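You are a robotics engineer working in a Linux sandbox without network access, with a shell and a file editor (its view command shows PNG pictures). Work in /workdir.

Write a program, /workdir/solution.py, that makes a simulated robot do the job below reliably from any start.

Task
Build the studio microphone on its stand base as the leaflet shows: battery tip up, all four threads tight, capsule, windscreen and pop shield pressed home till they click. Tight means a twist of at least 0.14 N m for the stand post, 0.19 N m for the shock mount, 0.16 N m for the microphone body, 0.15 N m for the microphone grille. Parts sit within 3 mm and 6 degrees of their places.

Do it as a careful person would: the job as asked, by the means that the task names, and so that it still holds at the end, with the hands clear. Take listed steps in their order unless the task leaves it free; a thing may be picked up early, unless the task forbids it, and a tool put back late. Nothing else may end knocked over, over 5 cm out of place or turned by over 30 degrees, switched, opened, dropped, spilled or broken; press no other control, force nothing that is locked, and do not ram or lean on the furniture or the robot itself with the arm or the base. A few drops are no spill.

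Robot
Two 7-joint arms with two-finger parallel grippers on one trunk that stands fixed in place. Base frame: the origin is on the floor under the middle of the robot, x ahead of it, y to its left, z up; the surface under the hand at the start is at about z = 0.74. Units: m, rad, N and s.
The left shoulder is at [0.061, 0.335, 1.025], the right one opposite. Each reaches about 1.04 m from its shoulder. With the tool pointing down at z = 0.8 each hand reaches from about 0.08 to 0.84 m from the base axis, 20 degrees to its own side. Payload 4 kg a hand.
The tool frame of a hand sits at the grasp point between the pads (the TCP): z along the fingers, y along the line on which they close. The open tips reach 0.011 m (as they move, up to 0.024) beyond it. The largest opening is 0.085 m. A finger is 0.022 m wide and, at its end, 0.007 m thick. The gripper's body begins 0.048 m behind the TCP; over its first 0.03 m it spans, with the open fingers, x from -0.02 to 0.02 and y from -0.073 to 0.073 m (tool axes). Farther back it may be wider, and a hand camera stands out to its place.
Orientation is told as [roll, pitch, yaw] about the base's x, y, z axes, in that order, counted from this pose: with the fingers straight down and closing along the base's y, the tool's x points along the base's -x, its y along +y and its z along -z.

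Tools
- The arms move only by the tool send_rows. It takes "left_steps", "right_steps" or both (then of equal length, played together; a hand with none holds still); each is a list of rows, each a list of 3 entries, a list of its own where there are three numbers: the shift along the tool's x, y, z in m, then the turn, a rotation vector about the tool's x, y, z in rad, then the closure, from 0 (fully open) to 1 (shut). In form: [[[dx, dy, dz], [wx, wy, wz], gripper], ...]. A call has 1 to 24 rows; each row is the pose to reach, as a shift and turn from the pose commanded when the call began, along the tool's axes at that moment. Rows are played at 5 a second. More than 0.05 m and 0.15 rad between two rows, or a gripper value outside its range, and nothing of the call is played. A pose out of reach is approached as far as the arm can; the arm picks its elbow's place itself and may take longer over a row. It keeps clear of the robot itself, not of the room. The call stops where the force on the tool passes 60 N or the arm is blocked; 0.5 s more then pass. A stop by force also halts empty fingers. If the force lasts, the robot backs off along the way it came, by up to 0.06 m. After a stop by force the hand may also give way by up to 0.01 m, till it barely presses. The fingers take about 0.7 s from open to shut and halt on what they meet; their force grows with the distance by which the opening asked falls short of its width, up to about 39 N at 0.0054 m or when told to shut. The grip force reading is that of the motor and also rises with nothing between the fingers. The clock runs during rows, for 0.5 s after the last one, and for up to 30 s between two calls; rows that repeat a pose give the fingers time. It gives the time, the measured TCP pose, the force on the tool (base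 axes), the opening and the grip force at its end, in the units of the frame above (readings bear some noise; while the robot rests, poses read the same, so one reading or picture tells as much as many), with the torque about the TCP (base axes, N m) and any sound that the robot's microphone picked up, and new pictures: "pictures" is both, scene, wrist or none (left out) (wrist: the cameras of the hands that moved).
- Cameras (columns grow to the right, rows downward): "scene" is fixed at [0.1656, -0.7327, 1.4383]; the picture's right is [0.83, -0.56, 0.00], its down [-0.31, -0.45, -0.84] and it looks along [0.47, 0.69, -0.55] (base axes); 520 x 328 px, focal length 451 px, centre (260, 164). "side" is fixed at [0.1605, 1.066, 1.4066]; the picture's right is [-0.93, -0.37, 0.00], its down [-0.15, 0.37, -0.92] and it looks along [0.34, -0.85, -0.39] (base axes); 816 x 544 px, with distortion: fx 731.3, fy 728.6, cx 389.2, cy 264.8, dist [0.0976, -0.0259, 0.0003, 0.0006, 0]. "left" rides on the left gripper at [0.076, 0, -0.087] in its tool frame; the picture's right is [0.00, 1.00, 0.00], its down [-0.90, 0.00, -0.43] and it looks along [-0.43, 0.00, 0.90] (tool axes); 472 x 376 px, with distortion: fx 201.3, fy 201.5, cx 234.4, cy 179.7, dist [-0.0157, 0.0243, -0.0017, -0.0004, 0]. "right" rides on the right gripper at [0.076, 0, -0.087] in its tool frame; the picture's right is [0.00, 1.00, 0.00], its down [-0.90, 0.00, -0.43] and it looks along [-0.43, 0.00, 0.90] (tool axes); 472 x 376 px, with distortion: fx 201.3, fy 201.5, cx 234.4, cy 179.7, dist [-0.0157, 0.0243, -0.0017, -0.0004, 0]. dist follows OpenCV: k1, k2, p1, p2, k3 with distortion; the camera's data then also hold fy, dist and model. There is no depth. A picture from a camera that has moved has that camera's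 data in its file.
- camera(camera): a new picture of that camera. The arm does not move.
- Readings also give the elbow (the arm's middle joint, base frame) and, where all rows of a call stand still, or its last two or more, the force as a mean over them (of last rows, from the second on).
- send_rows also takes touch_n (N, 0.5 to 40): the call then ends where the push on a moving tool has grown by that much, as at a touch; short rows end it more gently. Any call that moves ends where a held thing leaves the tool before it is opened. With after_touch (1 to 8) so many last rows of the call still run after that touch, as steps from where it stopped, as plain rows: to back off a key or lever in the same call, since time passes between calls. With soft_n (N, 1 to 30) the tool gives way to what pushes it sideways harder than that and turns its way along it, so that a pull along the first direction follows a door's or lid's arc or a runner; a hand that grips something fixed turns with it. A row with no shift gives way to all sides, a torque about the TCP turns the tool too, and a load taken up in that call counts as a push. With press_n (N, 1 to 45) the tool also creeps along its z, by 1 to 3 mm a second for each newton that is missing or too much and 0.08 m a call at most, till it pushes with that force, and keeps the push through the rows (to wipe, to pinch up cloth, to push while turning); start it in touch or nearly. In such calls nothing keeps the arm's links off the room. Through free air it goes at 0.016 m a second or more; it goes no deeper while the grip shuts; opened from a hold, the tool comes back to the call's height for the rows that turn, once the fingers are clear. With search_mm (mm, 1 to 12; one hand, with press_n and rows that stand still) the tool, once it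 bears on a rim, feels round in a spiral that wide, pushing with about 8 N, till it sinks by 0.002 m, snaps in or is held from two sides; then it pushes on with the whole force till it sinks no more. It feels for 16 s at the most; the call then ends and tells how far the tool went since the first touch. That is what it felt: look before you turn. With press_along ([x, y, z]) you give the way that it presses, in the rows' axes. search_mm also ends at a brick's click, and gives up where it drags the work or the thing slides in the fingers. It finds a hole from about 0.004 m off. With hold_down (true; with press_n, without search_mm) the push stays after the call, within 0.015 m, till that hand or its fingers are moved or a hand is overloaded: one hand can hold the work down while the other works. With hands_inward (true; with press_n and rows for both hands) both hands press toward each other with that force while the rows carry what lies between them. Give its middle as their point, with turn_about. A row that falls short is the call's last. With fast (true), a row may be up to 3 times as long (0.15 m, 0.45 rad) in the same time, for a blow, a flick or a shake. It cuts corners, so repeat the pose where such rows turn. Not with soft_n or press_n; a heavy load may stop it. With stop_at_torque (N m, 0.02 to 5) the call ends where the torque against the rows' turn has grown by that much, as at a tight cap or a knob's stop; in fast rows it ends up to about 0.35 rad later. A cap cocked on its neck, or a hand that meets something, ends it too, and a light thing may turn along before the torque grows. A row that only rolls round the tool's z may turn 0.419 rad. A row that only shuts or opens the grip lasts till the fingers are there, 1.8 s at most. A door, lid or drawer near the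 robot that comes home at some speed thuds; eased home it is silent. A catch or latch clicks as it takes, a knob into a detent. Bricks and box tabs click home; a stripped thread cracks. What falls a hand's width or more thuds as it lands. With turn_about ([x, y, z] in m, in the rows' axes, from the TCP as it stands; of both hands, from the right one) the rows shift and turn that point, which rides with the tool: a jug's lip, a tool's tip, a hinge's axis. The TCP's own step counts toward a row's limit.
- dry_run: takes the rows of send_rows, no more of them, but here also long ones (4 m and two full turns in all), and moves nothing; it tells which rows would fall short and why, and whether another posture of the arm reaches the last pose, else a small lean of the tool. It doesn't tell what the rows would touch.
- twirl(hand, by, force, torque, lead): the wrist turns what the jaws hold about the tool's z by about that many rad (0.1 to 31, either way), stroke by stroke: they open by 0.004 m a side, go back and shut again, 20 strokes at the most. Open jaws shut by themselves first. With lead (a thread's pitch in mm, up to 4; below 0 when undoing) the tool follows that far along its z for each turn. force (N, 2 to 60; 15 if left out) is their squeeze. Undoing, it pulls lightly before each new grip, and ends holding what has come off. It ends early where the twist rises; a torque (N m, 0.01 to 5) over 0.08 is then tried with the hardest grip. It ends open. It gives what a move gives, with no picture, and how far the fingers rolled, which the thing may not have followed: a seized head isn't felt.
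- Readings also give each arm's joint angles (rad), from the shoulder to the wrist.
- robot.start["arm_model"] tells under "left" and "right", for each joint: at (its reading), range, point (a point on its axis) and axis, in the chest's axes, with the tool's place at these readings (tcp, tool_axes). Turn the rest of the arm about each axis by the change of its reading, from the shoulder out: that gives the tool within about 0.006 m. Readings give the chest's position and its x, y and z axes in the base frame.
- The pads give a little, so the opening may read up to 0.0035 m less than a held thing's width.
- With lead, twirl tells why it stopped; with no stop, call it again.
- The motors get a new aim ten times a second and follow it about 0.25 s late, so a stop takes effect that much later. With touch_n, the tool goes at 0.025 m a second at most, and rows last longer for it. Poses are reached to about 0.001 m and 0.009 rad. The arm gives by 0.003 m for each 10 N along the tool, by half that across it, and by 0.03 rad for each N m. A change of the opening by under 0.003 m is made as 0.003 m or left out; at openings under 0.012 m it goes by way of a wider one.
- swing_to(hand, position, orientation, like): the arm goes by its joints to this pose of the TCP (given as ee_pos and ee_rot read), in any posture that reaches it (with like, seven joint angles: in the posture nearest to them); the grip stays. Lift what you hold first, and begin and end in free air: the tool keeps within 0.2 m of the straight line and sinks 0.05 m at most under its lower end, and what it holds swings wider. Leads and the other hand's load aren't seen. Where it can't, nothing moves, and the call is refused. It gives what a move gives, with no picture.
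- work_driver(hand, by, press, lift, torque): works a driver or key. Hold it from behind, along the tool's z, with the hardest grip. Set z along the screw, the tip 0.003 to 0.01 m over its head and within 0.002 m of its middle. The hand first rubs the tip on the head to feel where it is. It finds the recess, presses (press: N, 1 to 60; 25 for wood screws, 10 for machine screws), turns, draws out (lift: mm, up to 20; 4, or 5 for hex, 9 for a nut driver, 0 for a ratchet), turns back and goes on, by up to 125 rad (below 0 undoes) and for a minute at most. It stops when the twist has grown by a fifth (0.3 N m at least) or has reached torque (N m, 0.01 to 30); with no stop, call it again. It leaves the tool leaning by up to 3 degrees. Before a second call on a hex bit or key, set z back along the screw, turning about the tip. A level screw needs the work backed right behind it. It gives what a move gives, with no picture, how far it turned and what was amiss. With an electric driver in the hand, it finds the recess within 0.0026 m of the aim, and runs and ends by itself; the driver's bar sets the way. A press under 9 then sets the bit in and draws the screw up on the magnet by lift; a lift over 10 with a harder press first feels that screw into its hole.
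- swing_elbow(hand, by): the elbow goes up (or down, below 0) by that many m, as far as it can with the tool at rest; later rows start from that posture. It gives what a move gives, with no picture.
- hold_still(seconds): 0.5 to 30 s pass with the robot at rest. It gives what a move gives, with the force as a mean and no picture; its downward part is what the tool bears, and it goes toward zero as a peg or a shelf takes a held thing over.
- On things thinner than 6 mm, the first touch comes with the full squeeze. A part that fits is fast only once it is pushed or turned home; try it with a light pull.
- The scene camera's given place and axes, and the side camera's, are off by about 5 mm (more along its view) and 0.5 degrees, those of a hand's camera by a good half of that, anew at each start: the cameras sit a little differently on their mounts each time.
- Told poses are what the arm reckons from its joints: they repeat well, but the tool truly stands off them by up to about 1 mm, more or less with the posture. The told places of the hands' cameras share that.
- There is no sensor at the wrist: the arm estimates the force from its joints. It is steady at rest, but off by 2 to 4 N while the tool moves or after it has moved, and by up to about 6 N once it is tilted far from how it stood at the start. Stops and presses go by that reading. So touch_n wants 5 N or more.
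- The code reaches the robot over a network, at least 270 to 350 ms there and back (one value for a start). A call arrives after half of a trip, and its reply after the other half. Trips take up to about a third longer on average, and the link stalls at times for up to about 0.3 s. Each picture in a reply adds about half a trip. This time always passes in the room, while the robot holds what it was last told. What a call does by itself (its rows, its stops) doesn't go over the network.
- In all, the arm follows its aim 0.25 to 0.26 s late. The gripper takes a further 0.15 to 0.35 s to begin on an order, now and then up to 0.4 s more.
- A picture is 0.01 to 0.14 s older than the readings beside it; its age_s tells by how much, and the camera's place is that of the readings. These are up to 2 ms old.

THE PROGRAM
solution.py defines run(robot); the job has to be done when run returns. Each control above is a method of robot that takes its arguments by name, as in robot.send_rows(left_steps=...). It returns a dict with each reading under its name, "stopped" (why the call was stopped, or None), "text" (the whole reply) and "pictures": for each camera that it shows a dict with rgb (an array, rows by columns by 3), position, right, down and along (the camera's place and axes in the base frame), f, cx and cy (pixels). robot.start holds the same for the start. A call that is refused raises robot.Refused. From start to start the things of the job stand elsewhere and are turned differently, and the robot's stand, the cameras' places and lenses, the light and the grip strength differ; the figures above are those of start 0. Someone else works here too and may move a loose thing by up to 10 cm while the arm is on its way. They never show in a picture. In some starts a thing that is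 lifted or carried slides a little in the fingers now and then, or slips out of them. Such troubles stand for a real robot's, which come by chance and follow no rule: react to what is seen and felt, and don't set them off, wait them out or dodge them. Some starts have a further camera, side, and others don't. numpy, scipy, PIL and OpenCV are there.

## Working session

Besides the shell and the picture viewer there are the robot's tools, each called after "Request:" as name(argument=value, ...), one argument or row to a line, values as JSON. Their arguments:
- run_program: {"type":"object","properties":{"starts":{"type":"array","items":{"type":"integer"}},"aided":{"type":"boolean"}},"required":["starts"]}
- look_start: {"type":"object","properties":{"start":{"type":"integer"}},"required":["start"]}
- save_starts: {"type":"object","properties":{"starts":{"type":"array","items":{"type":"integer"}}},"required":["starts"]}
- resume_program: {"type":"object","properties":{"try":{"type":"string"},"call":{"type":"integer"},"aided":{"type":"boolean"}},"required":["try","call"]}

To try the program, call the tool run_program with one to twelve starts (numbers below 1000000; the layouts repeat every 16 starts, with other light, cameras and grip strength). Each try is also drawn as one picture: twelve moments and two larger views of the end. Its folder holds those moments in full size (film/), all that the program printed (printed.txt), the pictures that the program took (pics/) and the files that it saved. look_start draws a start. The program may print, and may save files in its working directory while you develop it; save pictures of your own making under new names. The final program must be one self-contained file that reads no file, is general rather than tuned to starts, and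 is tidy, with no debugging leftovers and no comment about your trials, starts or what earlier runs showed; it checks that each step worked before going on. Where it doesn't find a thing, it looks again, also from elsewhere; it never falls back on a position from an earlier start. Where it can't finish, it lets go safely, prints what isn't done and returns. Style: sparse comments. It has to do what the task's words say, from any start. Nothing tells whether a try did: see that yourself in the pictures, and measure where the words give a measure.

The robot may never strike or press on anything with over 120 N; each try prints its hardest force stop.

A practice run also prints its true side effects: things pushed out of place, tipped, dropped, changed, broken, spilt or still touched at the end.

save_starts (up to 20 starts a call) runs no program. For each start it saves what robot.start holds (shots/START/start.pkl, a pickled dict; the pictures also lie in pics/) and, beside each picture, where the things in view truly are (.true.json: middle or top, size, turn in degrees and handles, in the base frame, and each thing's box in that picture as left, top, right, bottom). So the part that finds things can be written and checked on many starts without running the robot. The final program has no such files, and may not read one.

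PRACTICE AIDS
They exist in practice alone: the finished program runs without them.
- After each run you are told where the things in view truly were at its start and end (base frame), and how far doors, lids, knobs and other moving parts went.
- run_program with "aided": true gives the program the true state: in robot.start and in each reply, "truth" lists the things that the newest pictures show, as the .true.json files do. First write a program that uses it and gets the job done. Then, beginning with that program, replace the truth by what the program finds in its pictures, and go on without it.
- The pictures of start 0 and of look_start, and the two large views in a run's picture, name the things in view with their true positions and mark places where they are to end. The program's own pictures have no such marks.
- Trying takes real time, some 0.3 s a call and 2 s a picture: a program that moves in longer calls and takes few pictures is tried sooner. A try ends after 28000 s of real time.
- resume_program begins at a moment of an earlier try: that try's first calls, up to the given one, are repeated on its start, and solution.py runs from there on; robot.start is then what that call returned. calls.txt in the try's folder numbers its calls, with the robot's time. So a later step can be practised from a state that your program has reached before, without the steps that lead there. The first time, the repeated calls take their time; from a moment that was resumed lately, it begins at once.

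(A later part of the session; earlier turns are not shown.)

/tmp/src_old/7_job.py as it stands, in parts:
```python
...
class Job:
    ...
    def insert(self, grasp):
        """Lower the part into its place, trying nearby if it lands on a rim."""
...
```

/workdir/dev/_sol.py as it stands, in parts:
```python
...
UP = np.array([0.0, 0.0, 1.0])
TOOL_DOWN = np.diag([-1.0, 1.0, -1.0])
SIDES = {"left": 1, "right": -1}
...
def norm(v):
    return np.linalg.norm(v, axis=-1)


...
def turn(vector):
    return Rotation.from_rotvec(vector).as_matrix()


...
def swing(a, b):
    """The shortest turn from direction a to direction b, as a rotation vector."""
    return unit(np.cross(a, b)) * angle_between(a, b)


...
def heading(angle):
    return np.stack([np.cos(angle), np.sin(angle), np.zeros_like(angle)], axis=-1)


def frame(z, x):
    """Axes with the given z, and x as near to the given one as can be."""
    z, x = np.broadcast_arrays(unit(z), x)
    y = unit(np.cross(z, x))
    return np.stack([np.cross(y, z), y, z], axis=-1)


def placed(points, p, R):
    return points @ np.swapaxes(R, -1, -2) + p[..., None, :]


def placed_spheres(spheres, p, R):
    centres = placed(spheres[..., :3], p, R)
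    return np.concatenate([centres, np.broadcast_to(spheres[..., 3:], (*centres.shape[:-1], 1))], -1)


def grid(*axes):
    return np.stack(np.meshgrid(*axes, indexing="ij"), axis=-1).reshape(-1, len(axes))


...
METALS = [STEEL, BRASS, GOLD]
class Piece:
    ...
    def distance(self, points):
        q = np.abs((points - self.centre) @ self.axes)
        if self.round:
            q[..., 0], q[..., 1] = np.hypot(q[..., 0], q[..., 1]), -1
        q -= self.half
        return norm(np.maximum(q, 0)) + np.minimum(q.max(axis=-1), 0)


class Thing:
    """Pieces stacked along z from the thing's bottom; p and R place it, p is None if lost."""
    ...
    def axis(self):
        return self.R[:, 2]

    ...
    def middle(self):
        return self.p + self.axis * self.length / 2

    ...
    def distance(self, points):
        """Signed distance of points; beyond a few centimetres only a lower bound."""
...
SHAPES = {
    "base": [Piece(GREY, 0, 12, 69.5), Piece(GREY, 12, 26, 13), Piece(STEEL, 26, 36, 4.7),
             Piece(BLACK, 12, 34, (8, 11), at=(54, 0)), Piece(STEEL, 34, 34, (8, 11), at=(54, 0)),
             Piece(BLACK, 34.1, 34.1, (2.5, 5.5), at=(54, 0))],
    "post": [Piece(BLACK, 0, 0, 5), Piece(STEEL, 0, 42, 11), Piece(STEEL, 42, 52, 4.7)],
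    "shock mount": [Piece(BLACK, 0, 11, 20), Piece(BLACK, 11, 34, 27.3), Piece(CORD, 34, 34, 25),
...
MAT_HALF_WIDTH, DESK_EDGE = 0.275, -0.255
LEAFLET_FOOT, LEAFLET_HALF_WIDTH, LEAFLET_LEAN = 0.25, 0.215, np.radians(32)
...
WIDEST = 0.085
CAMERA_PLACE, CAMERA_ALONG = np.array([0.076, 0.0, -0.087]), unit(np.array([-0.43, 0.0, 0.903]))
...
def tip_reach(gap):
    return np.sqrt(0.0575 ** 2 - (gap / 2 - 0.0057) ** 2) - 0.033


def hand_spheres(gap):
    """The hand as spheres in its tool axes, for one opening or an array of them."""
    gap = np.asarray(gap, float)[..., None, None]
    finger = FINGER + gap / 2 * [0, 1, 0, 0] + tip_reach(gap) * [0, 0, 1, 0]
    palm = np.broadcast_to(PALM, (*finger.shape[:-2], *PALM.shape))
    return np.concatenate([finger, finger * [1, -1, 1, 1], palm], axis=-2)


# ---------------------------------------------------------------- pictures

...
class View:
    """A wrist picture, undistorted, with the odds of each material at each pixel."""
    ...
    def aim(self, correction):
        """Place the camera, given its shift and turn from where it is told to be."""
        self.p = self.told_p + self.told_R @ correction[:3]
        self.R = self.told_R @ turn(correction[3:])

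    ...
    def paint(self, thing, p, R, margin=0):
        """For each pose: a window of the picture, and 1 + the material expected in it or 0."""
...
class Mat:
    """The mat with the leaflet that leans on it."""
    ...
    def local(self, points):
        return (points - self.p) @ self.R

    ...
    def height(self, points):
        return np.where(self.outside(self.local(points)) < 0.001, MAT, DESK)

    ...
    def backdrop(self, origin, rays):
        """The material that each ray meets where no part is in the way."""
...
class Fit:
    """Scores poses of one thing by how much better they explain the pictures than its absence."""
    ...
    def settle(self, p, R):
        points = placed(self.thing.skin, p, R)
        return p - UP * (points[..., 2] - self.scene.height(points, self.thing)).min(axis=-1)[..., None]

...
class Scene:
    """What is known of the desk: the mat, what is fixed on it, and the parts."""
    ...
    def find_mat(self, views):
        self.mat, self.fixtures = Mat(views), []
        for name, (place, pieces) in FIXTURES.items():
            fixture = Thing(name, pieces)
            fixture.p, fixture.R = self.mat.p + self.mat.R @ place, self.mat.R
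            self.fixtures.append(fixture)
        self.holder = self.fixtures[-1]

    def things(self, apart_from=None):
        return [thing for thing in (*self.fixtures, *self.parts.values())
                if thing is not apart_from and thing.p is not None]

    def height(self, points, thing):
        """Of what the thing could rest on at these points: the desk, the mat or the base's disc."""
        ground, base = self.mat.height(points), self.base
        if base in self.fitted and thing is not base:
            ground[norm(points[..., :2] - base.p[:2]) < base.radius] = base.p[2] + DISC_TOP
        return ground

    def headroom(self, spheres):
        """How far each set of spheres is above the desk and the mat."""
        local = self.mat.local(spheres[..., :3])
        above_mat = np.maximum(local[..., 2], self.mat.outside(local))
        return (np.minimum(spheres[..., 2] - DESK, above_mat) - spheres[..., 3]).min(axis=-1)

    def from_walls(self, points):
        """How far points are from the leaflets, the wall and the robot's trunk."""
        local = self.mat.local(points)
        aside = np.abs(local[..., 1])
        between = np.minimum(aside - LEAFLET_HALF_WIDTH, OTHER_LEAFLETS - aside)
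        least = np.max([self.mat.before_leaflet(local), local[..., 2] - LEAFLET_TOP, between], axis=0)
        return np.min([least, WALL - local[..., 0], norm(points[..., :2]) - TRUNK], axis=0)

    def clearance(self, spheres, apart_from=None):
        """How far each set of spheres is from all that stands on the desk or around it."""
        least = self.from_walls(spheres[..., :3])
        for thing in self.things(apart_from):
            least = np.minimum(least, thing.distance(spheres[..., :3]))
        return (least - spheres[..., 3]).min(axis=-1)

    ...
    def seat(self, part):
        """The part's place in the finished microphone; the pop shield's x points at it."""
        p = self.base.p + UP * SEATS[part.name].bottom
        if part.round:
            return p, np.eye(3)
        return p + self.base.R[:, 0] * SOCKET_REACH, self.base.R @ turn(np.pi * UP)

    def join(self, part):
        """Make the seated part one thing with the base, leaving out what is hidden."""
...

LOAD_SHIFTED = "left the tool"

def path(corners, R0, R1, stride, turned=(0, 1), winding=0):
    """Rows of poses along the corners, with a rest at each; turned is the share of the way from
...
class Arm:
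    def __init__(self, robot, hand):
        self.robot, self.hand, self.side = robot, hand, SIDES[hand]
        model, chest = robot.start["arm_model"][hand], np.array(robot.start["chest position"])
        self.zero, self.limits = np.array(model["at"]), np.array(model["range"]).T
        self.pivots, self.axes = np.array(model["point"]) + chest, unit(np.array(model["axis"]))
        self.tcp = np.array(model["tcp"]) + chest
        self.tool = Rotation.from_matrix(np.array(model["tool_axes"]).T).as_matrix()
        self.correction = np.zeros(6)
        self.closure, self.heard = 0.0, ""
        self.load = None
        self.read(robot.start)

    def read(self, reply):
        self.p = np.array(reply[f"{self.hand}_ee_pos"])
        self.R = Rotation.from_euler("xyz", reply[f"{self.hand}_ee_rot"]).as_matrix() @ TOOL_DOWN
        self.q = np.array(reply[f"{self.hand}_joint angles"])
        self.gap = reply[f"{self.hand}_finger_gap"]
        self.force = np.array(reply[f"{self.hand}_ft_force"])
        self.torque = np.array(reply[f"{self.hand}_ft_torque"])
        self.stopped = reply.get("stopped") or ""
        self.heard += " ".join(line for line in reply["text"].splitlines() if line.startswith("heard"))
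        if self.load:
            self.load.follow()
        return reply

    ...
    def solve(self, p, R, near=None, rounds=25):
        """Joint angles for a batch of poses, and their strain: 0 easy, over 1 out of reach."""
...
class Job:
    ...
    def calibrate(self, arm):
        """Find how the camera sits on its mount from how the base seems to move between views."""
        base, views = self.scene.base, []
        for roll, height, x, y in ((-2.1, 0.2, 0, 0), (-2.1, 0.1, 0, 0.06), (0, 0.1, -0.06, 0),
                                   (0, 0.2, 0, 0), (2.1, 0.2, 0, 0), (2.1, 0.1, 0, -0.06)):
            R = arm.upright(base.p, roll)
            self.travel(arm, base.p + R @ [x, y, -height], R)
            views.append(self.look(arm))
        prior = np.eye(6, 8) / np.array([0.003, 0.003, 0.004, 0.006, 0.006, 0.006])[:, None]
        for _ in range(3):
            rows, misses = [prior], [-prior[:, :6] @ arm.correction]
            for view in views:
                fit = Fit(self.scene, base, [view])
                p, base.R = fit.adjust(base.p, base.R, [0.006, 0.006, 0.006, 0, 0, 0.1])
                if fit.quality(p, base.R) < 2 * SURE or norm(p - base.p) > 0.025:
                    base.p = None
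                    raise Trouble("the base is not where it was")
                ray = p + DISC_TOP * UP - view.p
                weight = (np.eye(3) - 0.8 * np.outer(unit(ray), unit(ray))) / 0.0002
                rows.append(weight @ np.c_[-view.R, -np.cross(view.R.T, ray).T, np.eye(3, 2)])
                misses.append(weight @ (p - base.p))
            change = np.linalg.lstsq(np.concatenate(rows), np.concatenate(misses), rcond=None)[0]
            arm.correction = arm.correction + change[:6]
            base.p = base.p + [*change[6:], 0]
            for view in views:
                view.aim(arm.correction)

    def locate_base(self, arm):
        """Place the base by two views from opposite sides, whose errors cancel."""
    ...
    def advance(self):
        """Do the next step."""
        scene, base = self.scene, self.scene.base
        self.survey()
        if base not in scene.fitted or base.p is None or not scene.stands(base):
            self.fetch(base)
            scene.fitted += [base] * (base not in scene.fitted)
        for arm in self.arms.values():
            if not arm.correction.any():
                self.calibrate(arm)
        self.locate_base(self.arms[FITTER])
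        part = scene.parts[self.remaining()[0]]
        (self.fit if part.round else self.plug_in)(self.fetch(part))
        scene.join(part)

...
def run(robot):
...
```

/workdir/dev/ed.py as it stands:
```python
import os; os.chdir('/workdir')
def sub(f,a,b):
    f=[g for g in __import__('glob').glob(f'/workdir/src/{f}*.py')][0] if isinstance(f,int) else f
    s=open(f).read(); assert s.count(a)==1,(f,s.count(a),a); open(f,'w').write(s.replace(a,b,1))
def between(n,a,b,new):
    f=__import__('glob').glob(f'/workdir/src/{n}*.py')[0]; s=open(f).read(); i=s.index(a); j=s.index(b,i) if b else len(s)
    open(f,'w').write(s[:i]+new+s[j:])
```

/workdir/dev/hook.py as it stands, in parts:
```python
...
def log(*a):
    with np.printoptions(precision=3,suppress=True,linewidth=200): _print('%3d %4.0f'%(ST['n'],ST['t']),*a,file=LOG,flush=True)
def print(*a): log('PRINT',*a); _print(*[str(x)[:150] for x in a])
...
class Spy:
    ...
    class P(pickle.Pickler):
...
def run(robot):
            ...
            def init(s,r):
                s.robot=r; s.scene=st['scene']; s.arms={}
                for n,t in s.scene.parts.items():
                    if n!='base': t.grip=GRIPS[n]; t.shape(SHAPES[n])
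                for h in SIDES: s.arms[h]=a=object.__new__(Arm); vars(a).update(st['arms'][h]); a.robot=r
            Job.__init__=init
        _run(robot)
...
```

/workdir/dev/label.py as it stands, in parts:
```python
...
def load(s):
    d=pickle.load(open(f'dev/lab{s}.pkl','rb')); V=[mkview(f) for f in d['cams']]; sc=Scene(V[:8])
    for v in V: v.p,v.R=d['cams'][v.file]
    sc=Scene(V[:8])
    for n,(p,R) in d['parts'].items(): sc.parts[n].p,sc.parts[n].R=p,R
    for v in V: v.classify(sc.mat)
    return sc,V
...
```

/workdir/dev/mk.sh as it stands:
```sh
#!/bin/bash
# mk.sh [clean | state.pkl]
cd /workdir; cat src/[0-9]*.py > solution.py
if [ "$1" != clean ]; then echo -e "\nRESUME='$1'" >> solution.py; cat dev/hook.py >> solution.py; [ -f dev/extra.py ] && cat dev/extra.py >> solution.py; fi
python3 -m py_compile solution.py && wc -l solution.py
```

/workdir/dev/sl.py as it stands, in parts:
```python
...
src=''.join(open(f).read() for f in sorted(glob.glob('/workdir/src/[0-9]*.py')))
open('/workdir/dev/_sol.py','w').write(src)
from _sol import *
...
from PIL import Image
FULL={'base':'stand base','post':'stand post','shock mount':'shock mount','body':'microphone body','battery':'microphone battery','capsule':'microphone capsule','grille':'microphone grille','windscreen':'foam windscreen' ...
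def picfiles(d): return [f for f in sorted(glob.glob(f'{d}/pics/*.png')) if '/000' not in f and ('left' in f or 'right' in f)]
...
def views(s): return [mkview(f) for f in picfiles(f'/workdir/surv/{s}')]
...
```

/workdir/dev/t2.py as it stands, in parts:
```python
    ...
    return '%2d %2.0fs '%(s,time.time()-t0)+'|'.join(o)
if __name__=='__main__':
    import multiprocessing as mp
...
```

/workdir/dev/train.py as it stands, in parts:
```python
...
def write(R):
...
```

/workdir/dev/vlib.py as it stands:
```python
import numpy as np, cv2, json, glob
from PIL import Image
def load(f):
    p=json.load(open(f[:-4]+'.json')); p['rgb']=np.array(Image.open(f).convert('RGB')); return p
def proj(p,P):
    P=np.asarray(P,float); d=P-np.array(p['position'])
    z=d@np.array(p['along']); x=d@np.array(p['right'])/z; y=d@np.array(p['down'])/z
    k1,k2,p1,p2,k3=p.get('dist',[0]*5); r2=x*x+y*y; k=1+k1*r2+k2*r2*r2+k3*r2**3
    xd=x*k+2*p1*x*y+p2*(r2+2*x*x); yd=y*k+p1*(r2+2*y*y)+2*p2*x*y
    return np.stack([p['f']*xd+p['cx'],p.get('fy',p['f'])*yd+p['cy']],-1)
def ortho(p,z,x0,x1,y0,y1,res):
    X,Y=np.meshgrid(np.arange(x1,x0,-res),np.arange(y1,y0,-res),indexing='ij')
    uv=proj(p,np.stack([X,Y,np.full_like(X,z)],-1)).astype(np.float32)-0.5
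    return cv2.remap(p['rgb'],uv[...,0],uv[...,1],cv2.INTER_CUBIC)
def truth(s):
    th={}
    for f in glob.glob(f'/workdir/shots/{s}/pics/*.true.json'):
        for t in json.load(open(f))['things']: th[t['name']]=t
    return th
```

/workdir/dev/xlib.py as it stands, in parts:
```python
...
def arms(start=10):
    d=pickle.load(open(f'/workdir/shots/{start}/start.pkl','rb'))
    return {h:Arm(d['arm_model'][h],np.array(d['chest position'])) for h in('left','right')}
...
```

```bash
cd /workdir; export OMP_NUM_THREADS=1 OPENBLAS_NUM_THREADS=1; cat > dev/mock.py <<'E'
"""kinematic mock: python3 dev/mock.py first last [slip_prob] [n_moved] ; ideal label pictures"""
from sl import *
import copy, traceback, builtins, os
class Refused(Exception): pass
def mat_of(s):
    f=f'/workdir/dev/mat{s}.pkl'
    if not os.path.exists(f): m=REALMAT(views(s)); pickle.dump((m.p,m.R),open(f,'wb'))
    m=object.__new__(REALMAT); m.p,m.R=pickle.load(open(f,'rb')); m.leaflet_normal=np.array([-np.cos(LEAFLET_LEAN),0,np.sin(LEAFLET_LEAN)]); return m
REALMAT=S.Mat
class Mock:
    Refused=Refused
    def __init__(s,seed,slip=0,moved=0):
        s.rng=np.random.default_rng(seed); L=seed%16; s.slip=slip; s.notes=[]; s.n=0
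        s.start=pickle.load(open(f'/workdir/shots/{L}/start.pkl','rb')); mat=mat_of(L); S.Mat=lambda v:mat
        s.sc=sc=Scene(); sc.find_mat(None); s.arms={h:Arm(s,h) for h in SIDES}; s.held={}; s.snapped=set()
        for n,(p,R) in pickle.load(open(f'/workdir/dev/fit{L}.pkl','rb')).items(): sc.parts[n].p,sc.parts[n].R=p,R
        sh=sc.parts['pop shield']; sh.p,sh.R=sc.holder.p,sc.holder.R
        for t in sc.parts.values():
            if t is not sh: s.rest(t)
        for n in s.rng.choice([n for n in SHAPES if n!='pop shield'],moved,replace=False): s.throw(sc.parts[n],.1,False)
    def note(s,*a):
        t=' '.join(map(str,a))
        if not s.notes or s.notes[-1].split(':',1)[1][:22]!=t[:22]: s.notes.append('%d:%s'%(s.n,t))
    def rest(s,t):
        R=t.R; m=t.middle
        if t.round: R=frame(R[:,2],UP+[.01,.003,0])
        st=R[:,np.abs(R[2]).argmax()]; R=turn(swing(st*np.sign(st[2]),UP))@R
        t.R=R; t.p=Fit(s.sc,t,[]).settle(m-R[:,2]*t.length/2,R) if 0 else Fit.settle(types.SimpleNamespace(thing=t,scene=s.sc),m-R[:,2]*t.length/2,R)
    def throw(s,t,far,tumble):
        m0,R0=t.middle,t.R
        for k in range(400):
            R=R0
            if tumble and t.name!='base': R=frame(heading(s.rng.uniform(0,7)),-UP) if s.rng.random()<.75 or not t.round else [np.eye(3),TOOL_DOWN][s.rng.integers(2)]
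            t.R=R; t.p=m0+heading(s.rng.uniform(0,7))*far*(1+k/100)*s.rng.random()**.5-R[:,2]*t.length/2; s.rest(t)
            sk=placed(t.skin,t.p,t.R); loc=s.sc.mat.local(sk)
            if s.sc.clearance(np.pad(sk,((0,0),(0,1))),t)>.001 and loc[:,0].min()>DESK_EDGE and np.abs(loc[:,1]).max()<.4 and (np.ptp(s.sc.height(sk,t))==0): return
    def reply(s,stopped=None,text=''):
        o={'stopped':stopped,'text':text}
        for h,a in s.arms.items():
            o.update({h+'_ee_pos':a.p,h+'_ee_rot':Rotation.from_matrix(a.R@TOOL_DOWN).as_euler('xyz'),h+'_joint angles':a.q,h+'_finger_gap':a.gap,h+'_ft_force':np.zeros(3),h+'_ft_torque':np.zeros(3)})
        return o
    def at_seat(s,t):
        if t.name=='base' or s.sc.base not in s.sc.fitted: return None
        for p in [s.sc.seat(t)[0]]+[s.sc.holder.p]*(not t.round):
            if norm((t.p-p)[:2])<.004 and t.axis[2]>.99: return t.p[2]-p[2]
    def bump(s,a):
        t=s.held.get(a.hand,[None])[0]; sp=placed_spheres(hand_spheres(a.gap),a.p,a.R); out=[('hand-desk',s.sc.headroom(sp)),('hand-wall',(s.sc.from_walls(sp[:,:3])-sp[:,3]).min()+.004)]
        out+=[('hand-'+o.name,(o.distance(sp[:,:3])-sp[:,3]).min()) for o in s.sc.things(t)]
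        if t:
            sk=placed(t.skin,t.p,t.R); d=s.at_seat(t); out+=[(t.name+'-desk',(sk[:,2]-s.sc.mat.height(sk)).min()+.0003)]
            out+=[('seat',d)] if d is not None else [(t.name+'-'+o.name,o.distance(sk).min()) for o in s.sc.things(t)]
        return min(out,key=lambda o:o[1])
    def goto(s,a,p,R):
        a.p,a.R=p,R
        if a.hand in s.held: t,o,A=s.held[a.hand]; t.p,t.R=p+R@o,R@A
    def release(s,a):
        t=s.held.pop(a.hand)[0]; d=s.at_seat(t)
        if d is not None and d<.01:
            if t.round or norm(t.p-s.sc.holder.p)>.02: t.p,t.R=s.sc.seat(t); s.sc.join(t)
            else: t.p,t.R=s.sc.holder.p,s.sc.holder.R
        else:
            z=t.middle[2]; s.rest(t)
            if z-t.middle[2]>.012: s.note('dropped',t.name); s.throw(t,.05,True)
            if t.name=='base' and t not in s.sc.fitted: s.sc.fitted.append(t)
    def fingers(s,a,want):
        if want>a.gap+1e-4:
            if a.hand in s.held: s.release(a)
        elif a.hand in s.held: return
        elif want<a.gap-1e-3:
            for t in s.sc.parts.values():
                for w in(.05,None):
                    w=w or np.ptp(y); loc=grid(np.linspace(-.011,.011,5),np.arange(-a.gap/2,a.gap/2,.0005),tip_reach(w)-np.array([0,.004,.01,.02,.03])); y=loc[t.distance(placed(loc,a.p,a.R))<0,1]
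                    if len(y)<2: break
                if len(y)>1 and np.ptp(y)>want:
                    t.p=t.p+-a.R[:,1]*(y.max()+y.min())/2; s.held[a.hand]=t,(t.p-a.p)@a.R,a.R.T@t.R; a.gap=np.ptp(y); return
        a.gap=want
    def send_rows(s,touch_n=None,press_n=None,search_mm=None,press_along=None,**kw):
        s.n+=1; (k,rows),=kw.items(); a=s.arms[k[:-6]]; p0,R0=a.p,a.R; assert 0<len(rows)<=24; ls,lt=np.zeros(3),np.eye(3); stop=None; text=''
        if press_n:
            t=s.held.get(a.hand,[None])[0]
            if search_mm and t:
                for p in(s.sc.seat(t)[0],s.sc.holder.p):
                    if norm((p-t.p)[:2])<.006: s.goto(a,a.p+p-t.p,a.R)
            return s.reply(None,'heard: snap'*(press_n>12))
        for sh,tu,g in rows:
            if norm(np.array(sh)-ls)>.05 or Rotation.from_matrix(lt.T@turn(tu)).magnitude()>.15: raise Refused('row too long')
            ls,lt=np.array(sh),turn(tu); p,R=p0+R0@sh,R0@turn(tu); s.fingers(a,WIDEST*(1-g)); pa=a.p; d0=s.bump(a)[1] if touch_n else 0
            for f in np.linspace(0,1,int(norm(p-pa)/.001)+2)[1:] if touch_n else [1]:
                s.goto(a,pa+f*(p-pa),R); w,d=s.bump(a)
                if touch_n and d<min(0,d0)-.0003: stop='touch'; break
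                if d<-.003: s.note('HIT',w,'%.0f'%(d*1e3))
            if stop: break
            if a.hand in s.held and not touch_n and s.rng.random()<s.slip*norm(p-pa):
                t=s.held.pop(a.hand)[0]; s.throw(t,.08,True); a.gap=0; stop='left the tool'; break
        q,st=a.solve(a.p[None],a.R[None]); a.q=q[0]
        if st[0]>1.7: s.note('STRAIN %.1f'%st[0])
        return s.reply(stop,text)
    def twirl(s,hand,**kw):
        s.n+=1; a=s.arms[hand]; s.fingers(a,min(a.gap+.02,WIDEST)); return s.reply('twist')
    def swing_to(s,hand,like,**kw): s.arms[hand].q=np.array(like); return s.reply()
    def swing_elbow(s,hand,by): a=s.arms[hand]; a.q=a.solve(a.p[None],a.R[None])[0][0]; return s.reply()
    def camera(s,camera):
        s.n+=1; a=s.arms[camera]; C=a.R@frame(CAMERA_ALONG,[0,1,0]); pic=dict(position=a.p+a.R@CAMERA_PLACE,right=C[:,0],down=C[:,1],along=C[:,2],f=201.3,cx=234.4,cy=179.7,rgb=np.zeros((376,472,3),np.uint8),truth=copy.deepcopy([(t.pieces,t.p,t.R) for t in s.sc.things()],{id(t.pieces):t.pieces for t in s.sc.things()}))
        return {'pictures':{camera:pic}}
_vi=View.__init__
def vinit(v,pic,c,gap): _vi(v,pic,c,gap); v.truth=pic.get('truth')
def classify(v,mat):
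    pix=grid(np.arange(v.size[1]),np.arange(v.size[0]))[:,::-1]; v.ground=mat.backdrop(v.p,np.c_[(pix-v.centre)/v.focal,np.ones(len(pix))]@v.R.T).reshape(v.seen.shape)
    lab=v.ground.copy(); keep=v.p,v.R; v.p,v.R=v.told_p,v.told_R
    for pieces,p,R in sorted(v.truth,key=lambda t:-norm(t[1]-v.p)):
        (w,l),=v.paint(Thing('',pieces),p[None],R[None]); lab[w][l>0]=l[l>0]-1
    v.p,v.R=keep; T=np.eye(MIRROR+1)*.6+.01; T[np.ix_(METALS,METALS)]+=.05; T[[GREY,BLACK],[BLACK,GREY]]=.25; T[[WOOD,TEAL],MIRROR]=.45; T[[*METALS,GREY,BLACK,MESH],MIRROR]=.25; T[MIRROR,[WOOD,TEAL,STEEL]]=.2; T[[STEEL,MESH],[MESH,STEEL]]=.2
    v.odds=np.log(T+.02).astype(np.float32)[lab]
View.__init__=vinit; View.classify=classify
def one(seed,slip=0,moved=0):
    cv2.setNumThreads(1); t0=time.process_time(); r=Mock(seed,slip,moved); S.print=lambda *a:r.note(*[str(x).replace('the ','').replace(' out of fingers','') for x in a])
    class J(Job):
        def __init__(j,robot): Job.__init__(j,robot); r.job=j
    S.Job=J
    try: S.run(r)
    except Exception: r.note(traceback.format_exc()[-400:])
    ok=len(r.sc.fitted)==9
    if not ok: pickle.dump((r.sc,r.job.scene),open(f'/tmp/mock{seed}.pkl','wb'))
    return '%d %s %dc %.0fs %s'%(seed,'ok' if ok else 'FAIL',r.n,time.process_time()-t0,'; '.join(r.notes)[-700:])
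if __name__=='__main__':
    import multiprocessing as mp, functools
    a=[float(x) for x in sys.argv[1:]]+[0,0]
    with mp.Pool(2,maxtasksperchild=1) as P:
        for l in P.imap(functools.partial(one,slip=a[2],moved=int(a[3])),range(int(a[0]),int(a[1])+1)): print(l,flush=True)
E
python3 - <<'E'
import sys; sys.path.insert(0,'/workdir/dev')
import sl,pickle
for s in range(16):
    m=sl.Mat(sl.views(s)); pickle.dump((m.p,m.R),open(f'/workdir/dev/mat{s}.pkl','wb'))
E
python3 dev/mock.py 0 1
```

```text
0 ok 546c 121s T hand-base -5; 447:HIT hand-base -14; 447:HIT hand-base -22; 450:HIT hand-base -15; 450:HIT hand-base -10; 455:HIT hand-base -9; 455:HIT hand-base -23; 457:HIT hand-base -19; 509:HIT hand-base -6; 509:HIT hand-base -16; 509:HIT hand-base -22; 511:HIT hand-base -19; 511:HIT hand-base -10; 511:HIT hand-base -15; 511:HIT hand-base -18; 511:HIT hand-base -15; 511:HIT hand-base -8; 511:HIT hand-base -3; 511:HIT hand-base -11; 511:HIT hand-base -19; 511:HIT hand-base -22; 511:HIT hand-base -17; 511:HIT hand-base -10; 511:HIT hand-base -12; 511:HIT hand-base -21; 511:HIT hand-base -30; 514:HIT hand-base -25; 514:HIT hand-base -19; 519:HIT hand-base -16; 519:HIT hand-base -22; 521:HIT hand-base -13
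1 ok 423c 87s 
```

```bash
cd /workdir; export OMP_NUM_THREADS=1 OPENBLAS_NUM_THREADS=1; sed -i "s/split(':',1)\[1\]\[:22\]!=t\[:22\]/split(':',1)[1][:13]!=t[:13]/; s/'; '.join(r.notes)\[-700:\]/'; '.join(r.notes)[:500]/" dev/mock.py; python3 dev/mock.py 0 0 & python3 dev/mock.py 4 4; wait
```

```text
4 ok 451c 91s 194:HIT hand-base -10Traceback (most recent call last):
  File "/workdir/dev/mock.py", line 2, in <module>
    from sl import *
  File "/workdir/dev/sl.py", line 12, in <module>
    def mkview(f,gap=.085,c=np.zeros(6)):
                            ^^
NameError: name 'np' is not defined
```

```bash
cd /workdir; export OMP_NUM_THREADS=1 OPENBLAS_NUM_THREADS=1; python3 - <<'E'
import sys; sys.path.insert(0,'/workdir/dev')
from ed import *
sub('/workdir/dev/sl.py',"open('/workdir/dev/_sol.py','w').write(src)","if open('/workdir/dev/_sol.py').read()!=src: open('/workdir/dev/_sol.py','w').write(src)")
sub('/workdir/dev/mock.py',"s.note('HIT',w,'%.0f'%(d*1e3))","s.note('HIT',w,'%.0f'%(d*1e3),'in','>'.join(f.name for f in traceback.extract_stack() if f.filename.endswith('_sol.py') and f.name not in('run','attempt','advance','play','drive')))")
E
python3 dev/mock.py 0 0 & python3 dev/mock.py 4 4; wait
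```

```text
4 ok 451c 92s 194:HIT hand-base -10 in calibrate>travel
0 ok 546c 120s 189:HIT hand-base -10 in calibrate>travel
```

```bash
cd /workdir; export OMP_NUM_THREADS=1 OPENBLAS_NUM_THREADS=1; python3 - <<'E'
import sys; sys.path.insert(0,'/workdir/dev')
from ed import *
sub(5,"        self.correction = np.zeros(6)\n","        self.correction, self.calibrated = np.zeros(6), False\n")
sub(7,"            if not arm.correction.any():\n","            if not arm.calibrated:\n")
sub(7,"""                view.aim(arm.correction)
""","""                view.aim(arm.correction)
        arm.calibrated = True
""")
sub('/workdir/dev/hook.py',"a.robot=r\n","a.robot=r; a.calibrated=a.correction.any()\n")
E
python3 dev/mock.py 0 1; dev/mk.sh; nohup python3 dev/mock.py 2 47 0.3 3 > /tmp/mock1.txt 2>&1 &
```

```text
0 ok 443c 109s 
1 ok 408c 89s 
1634 solution.py
```

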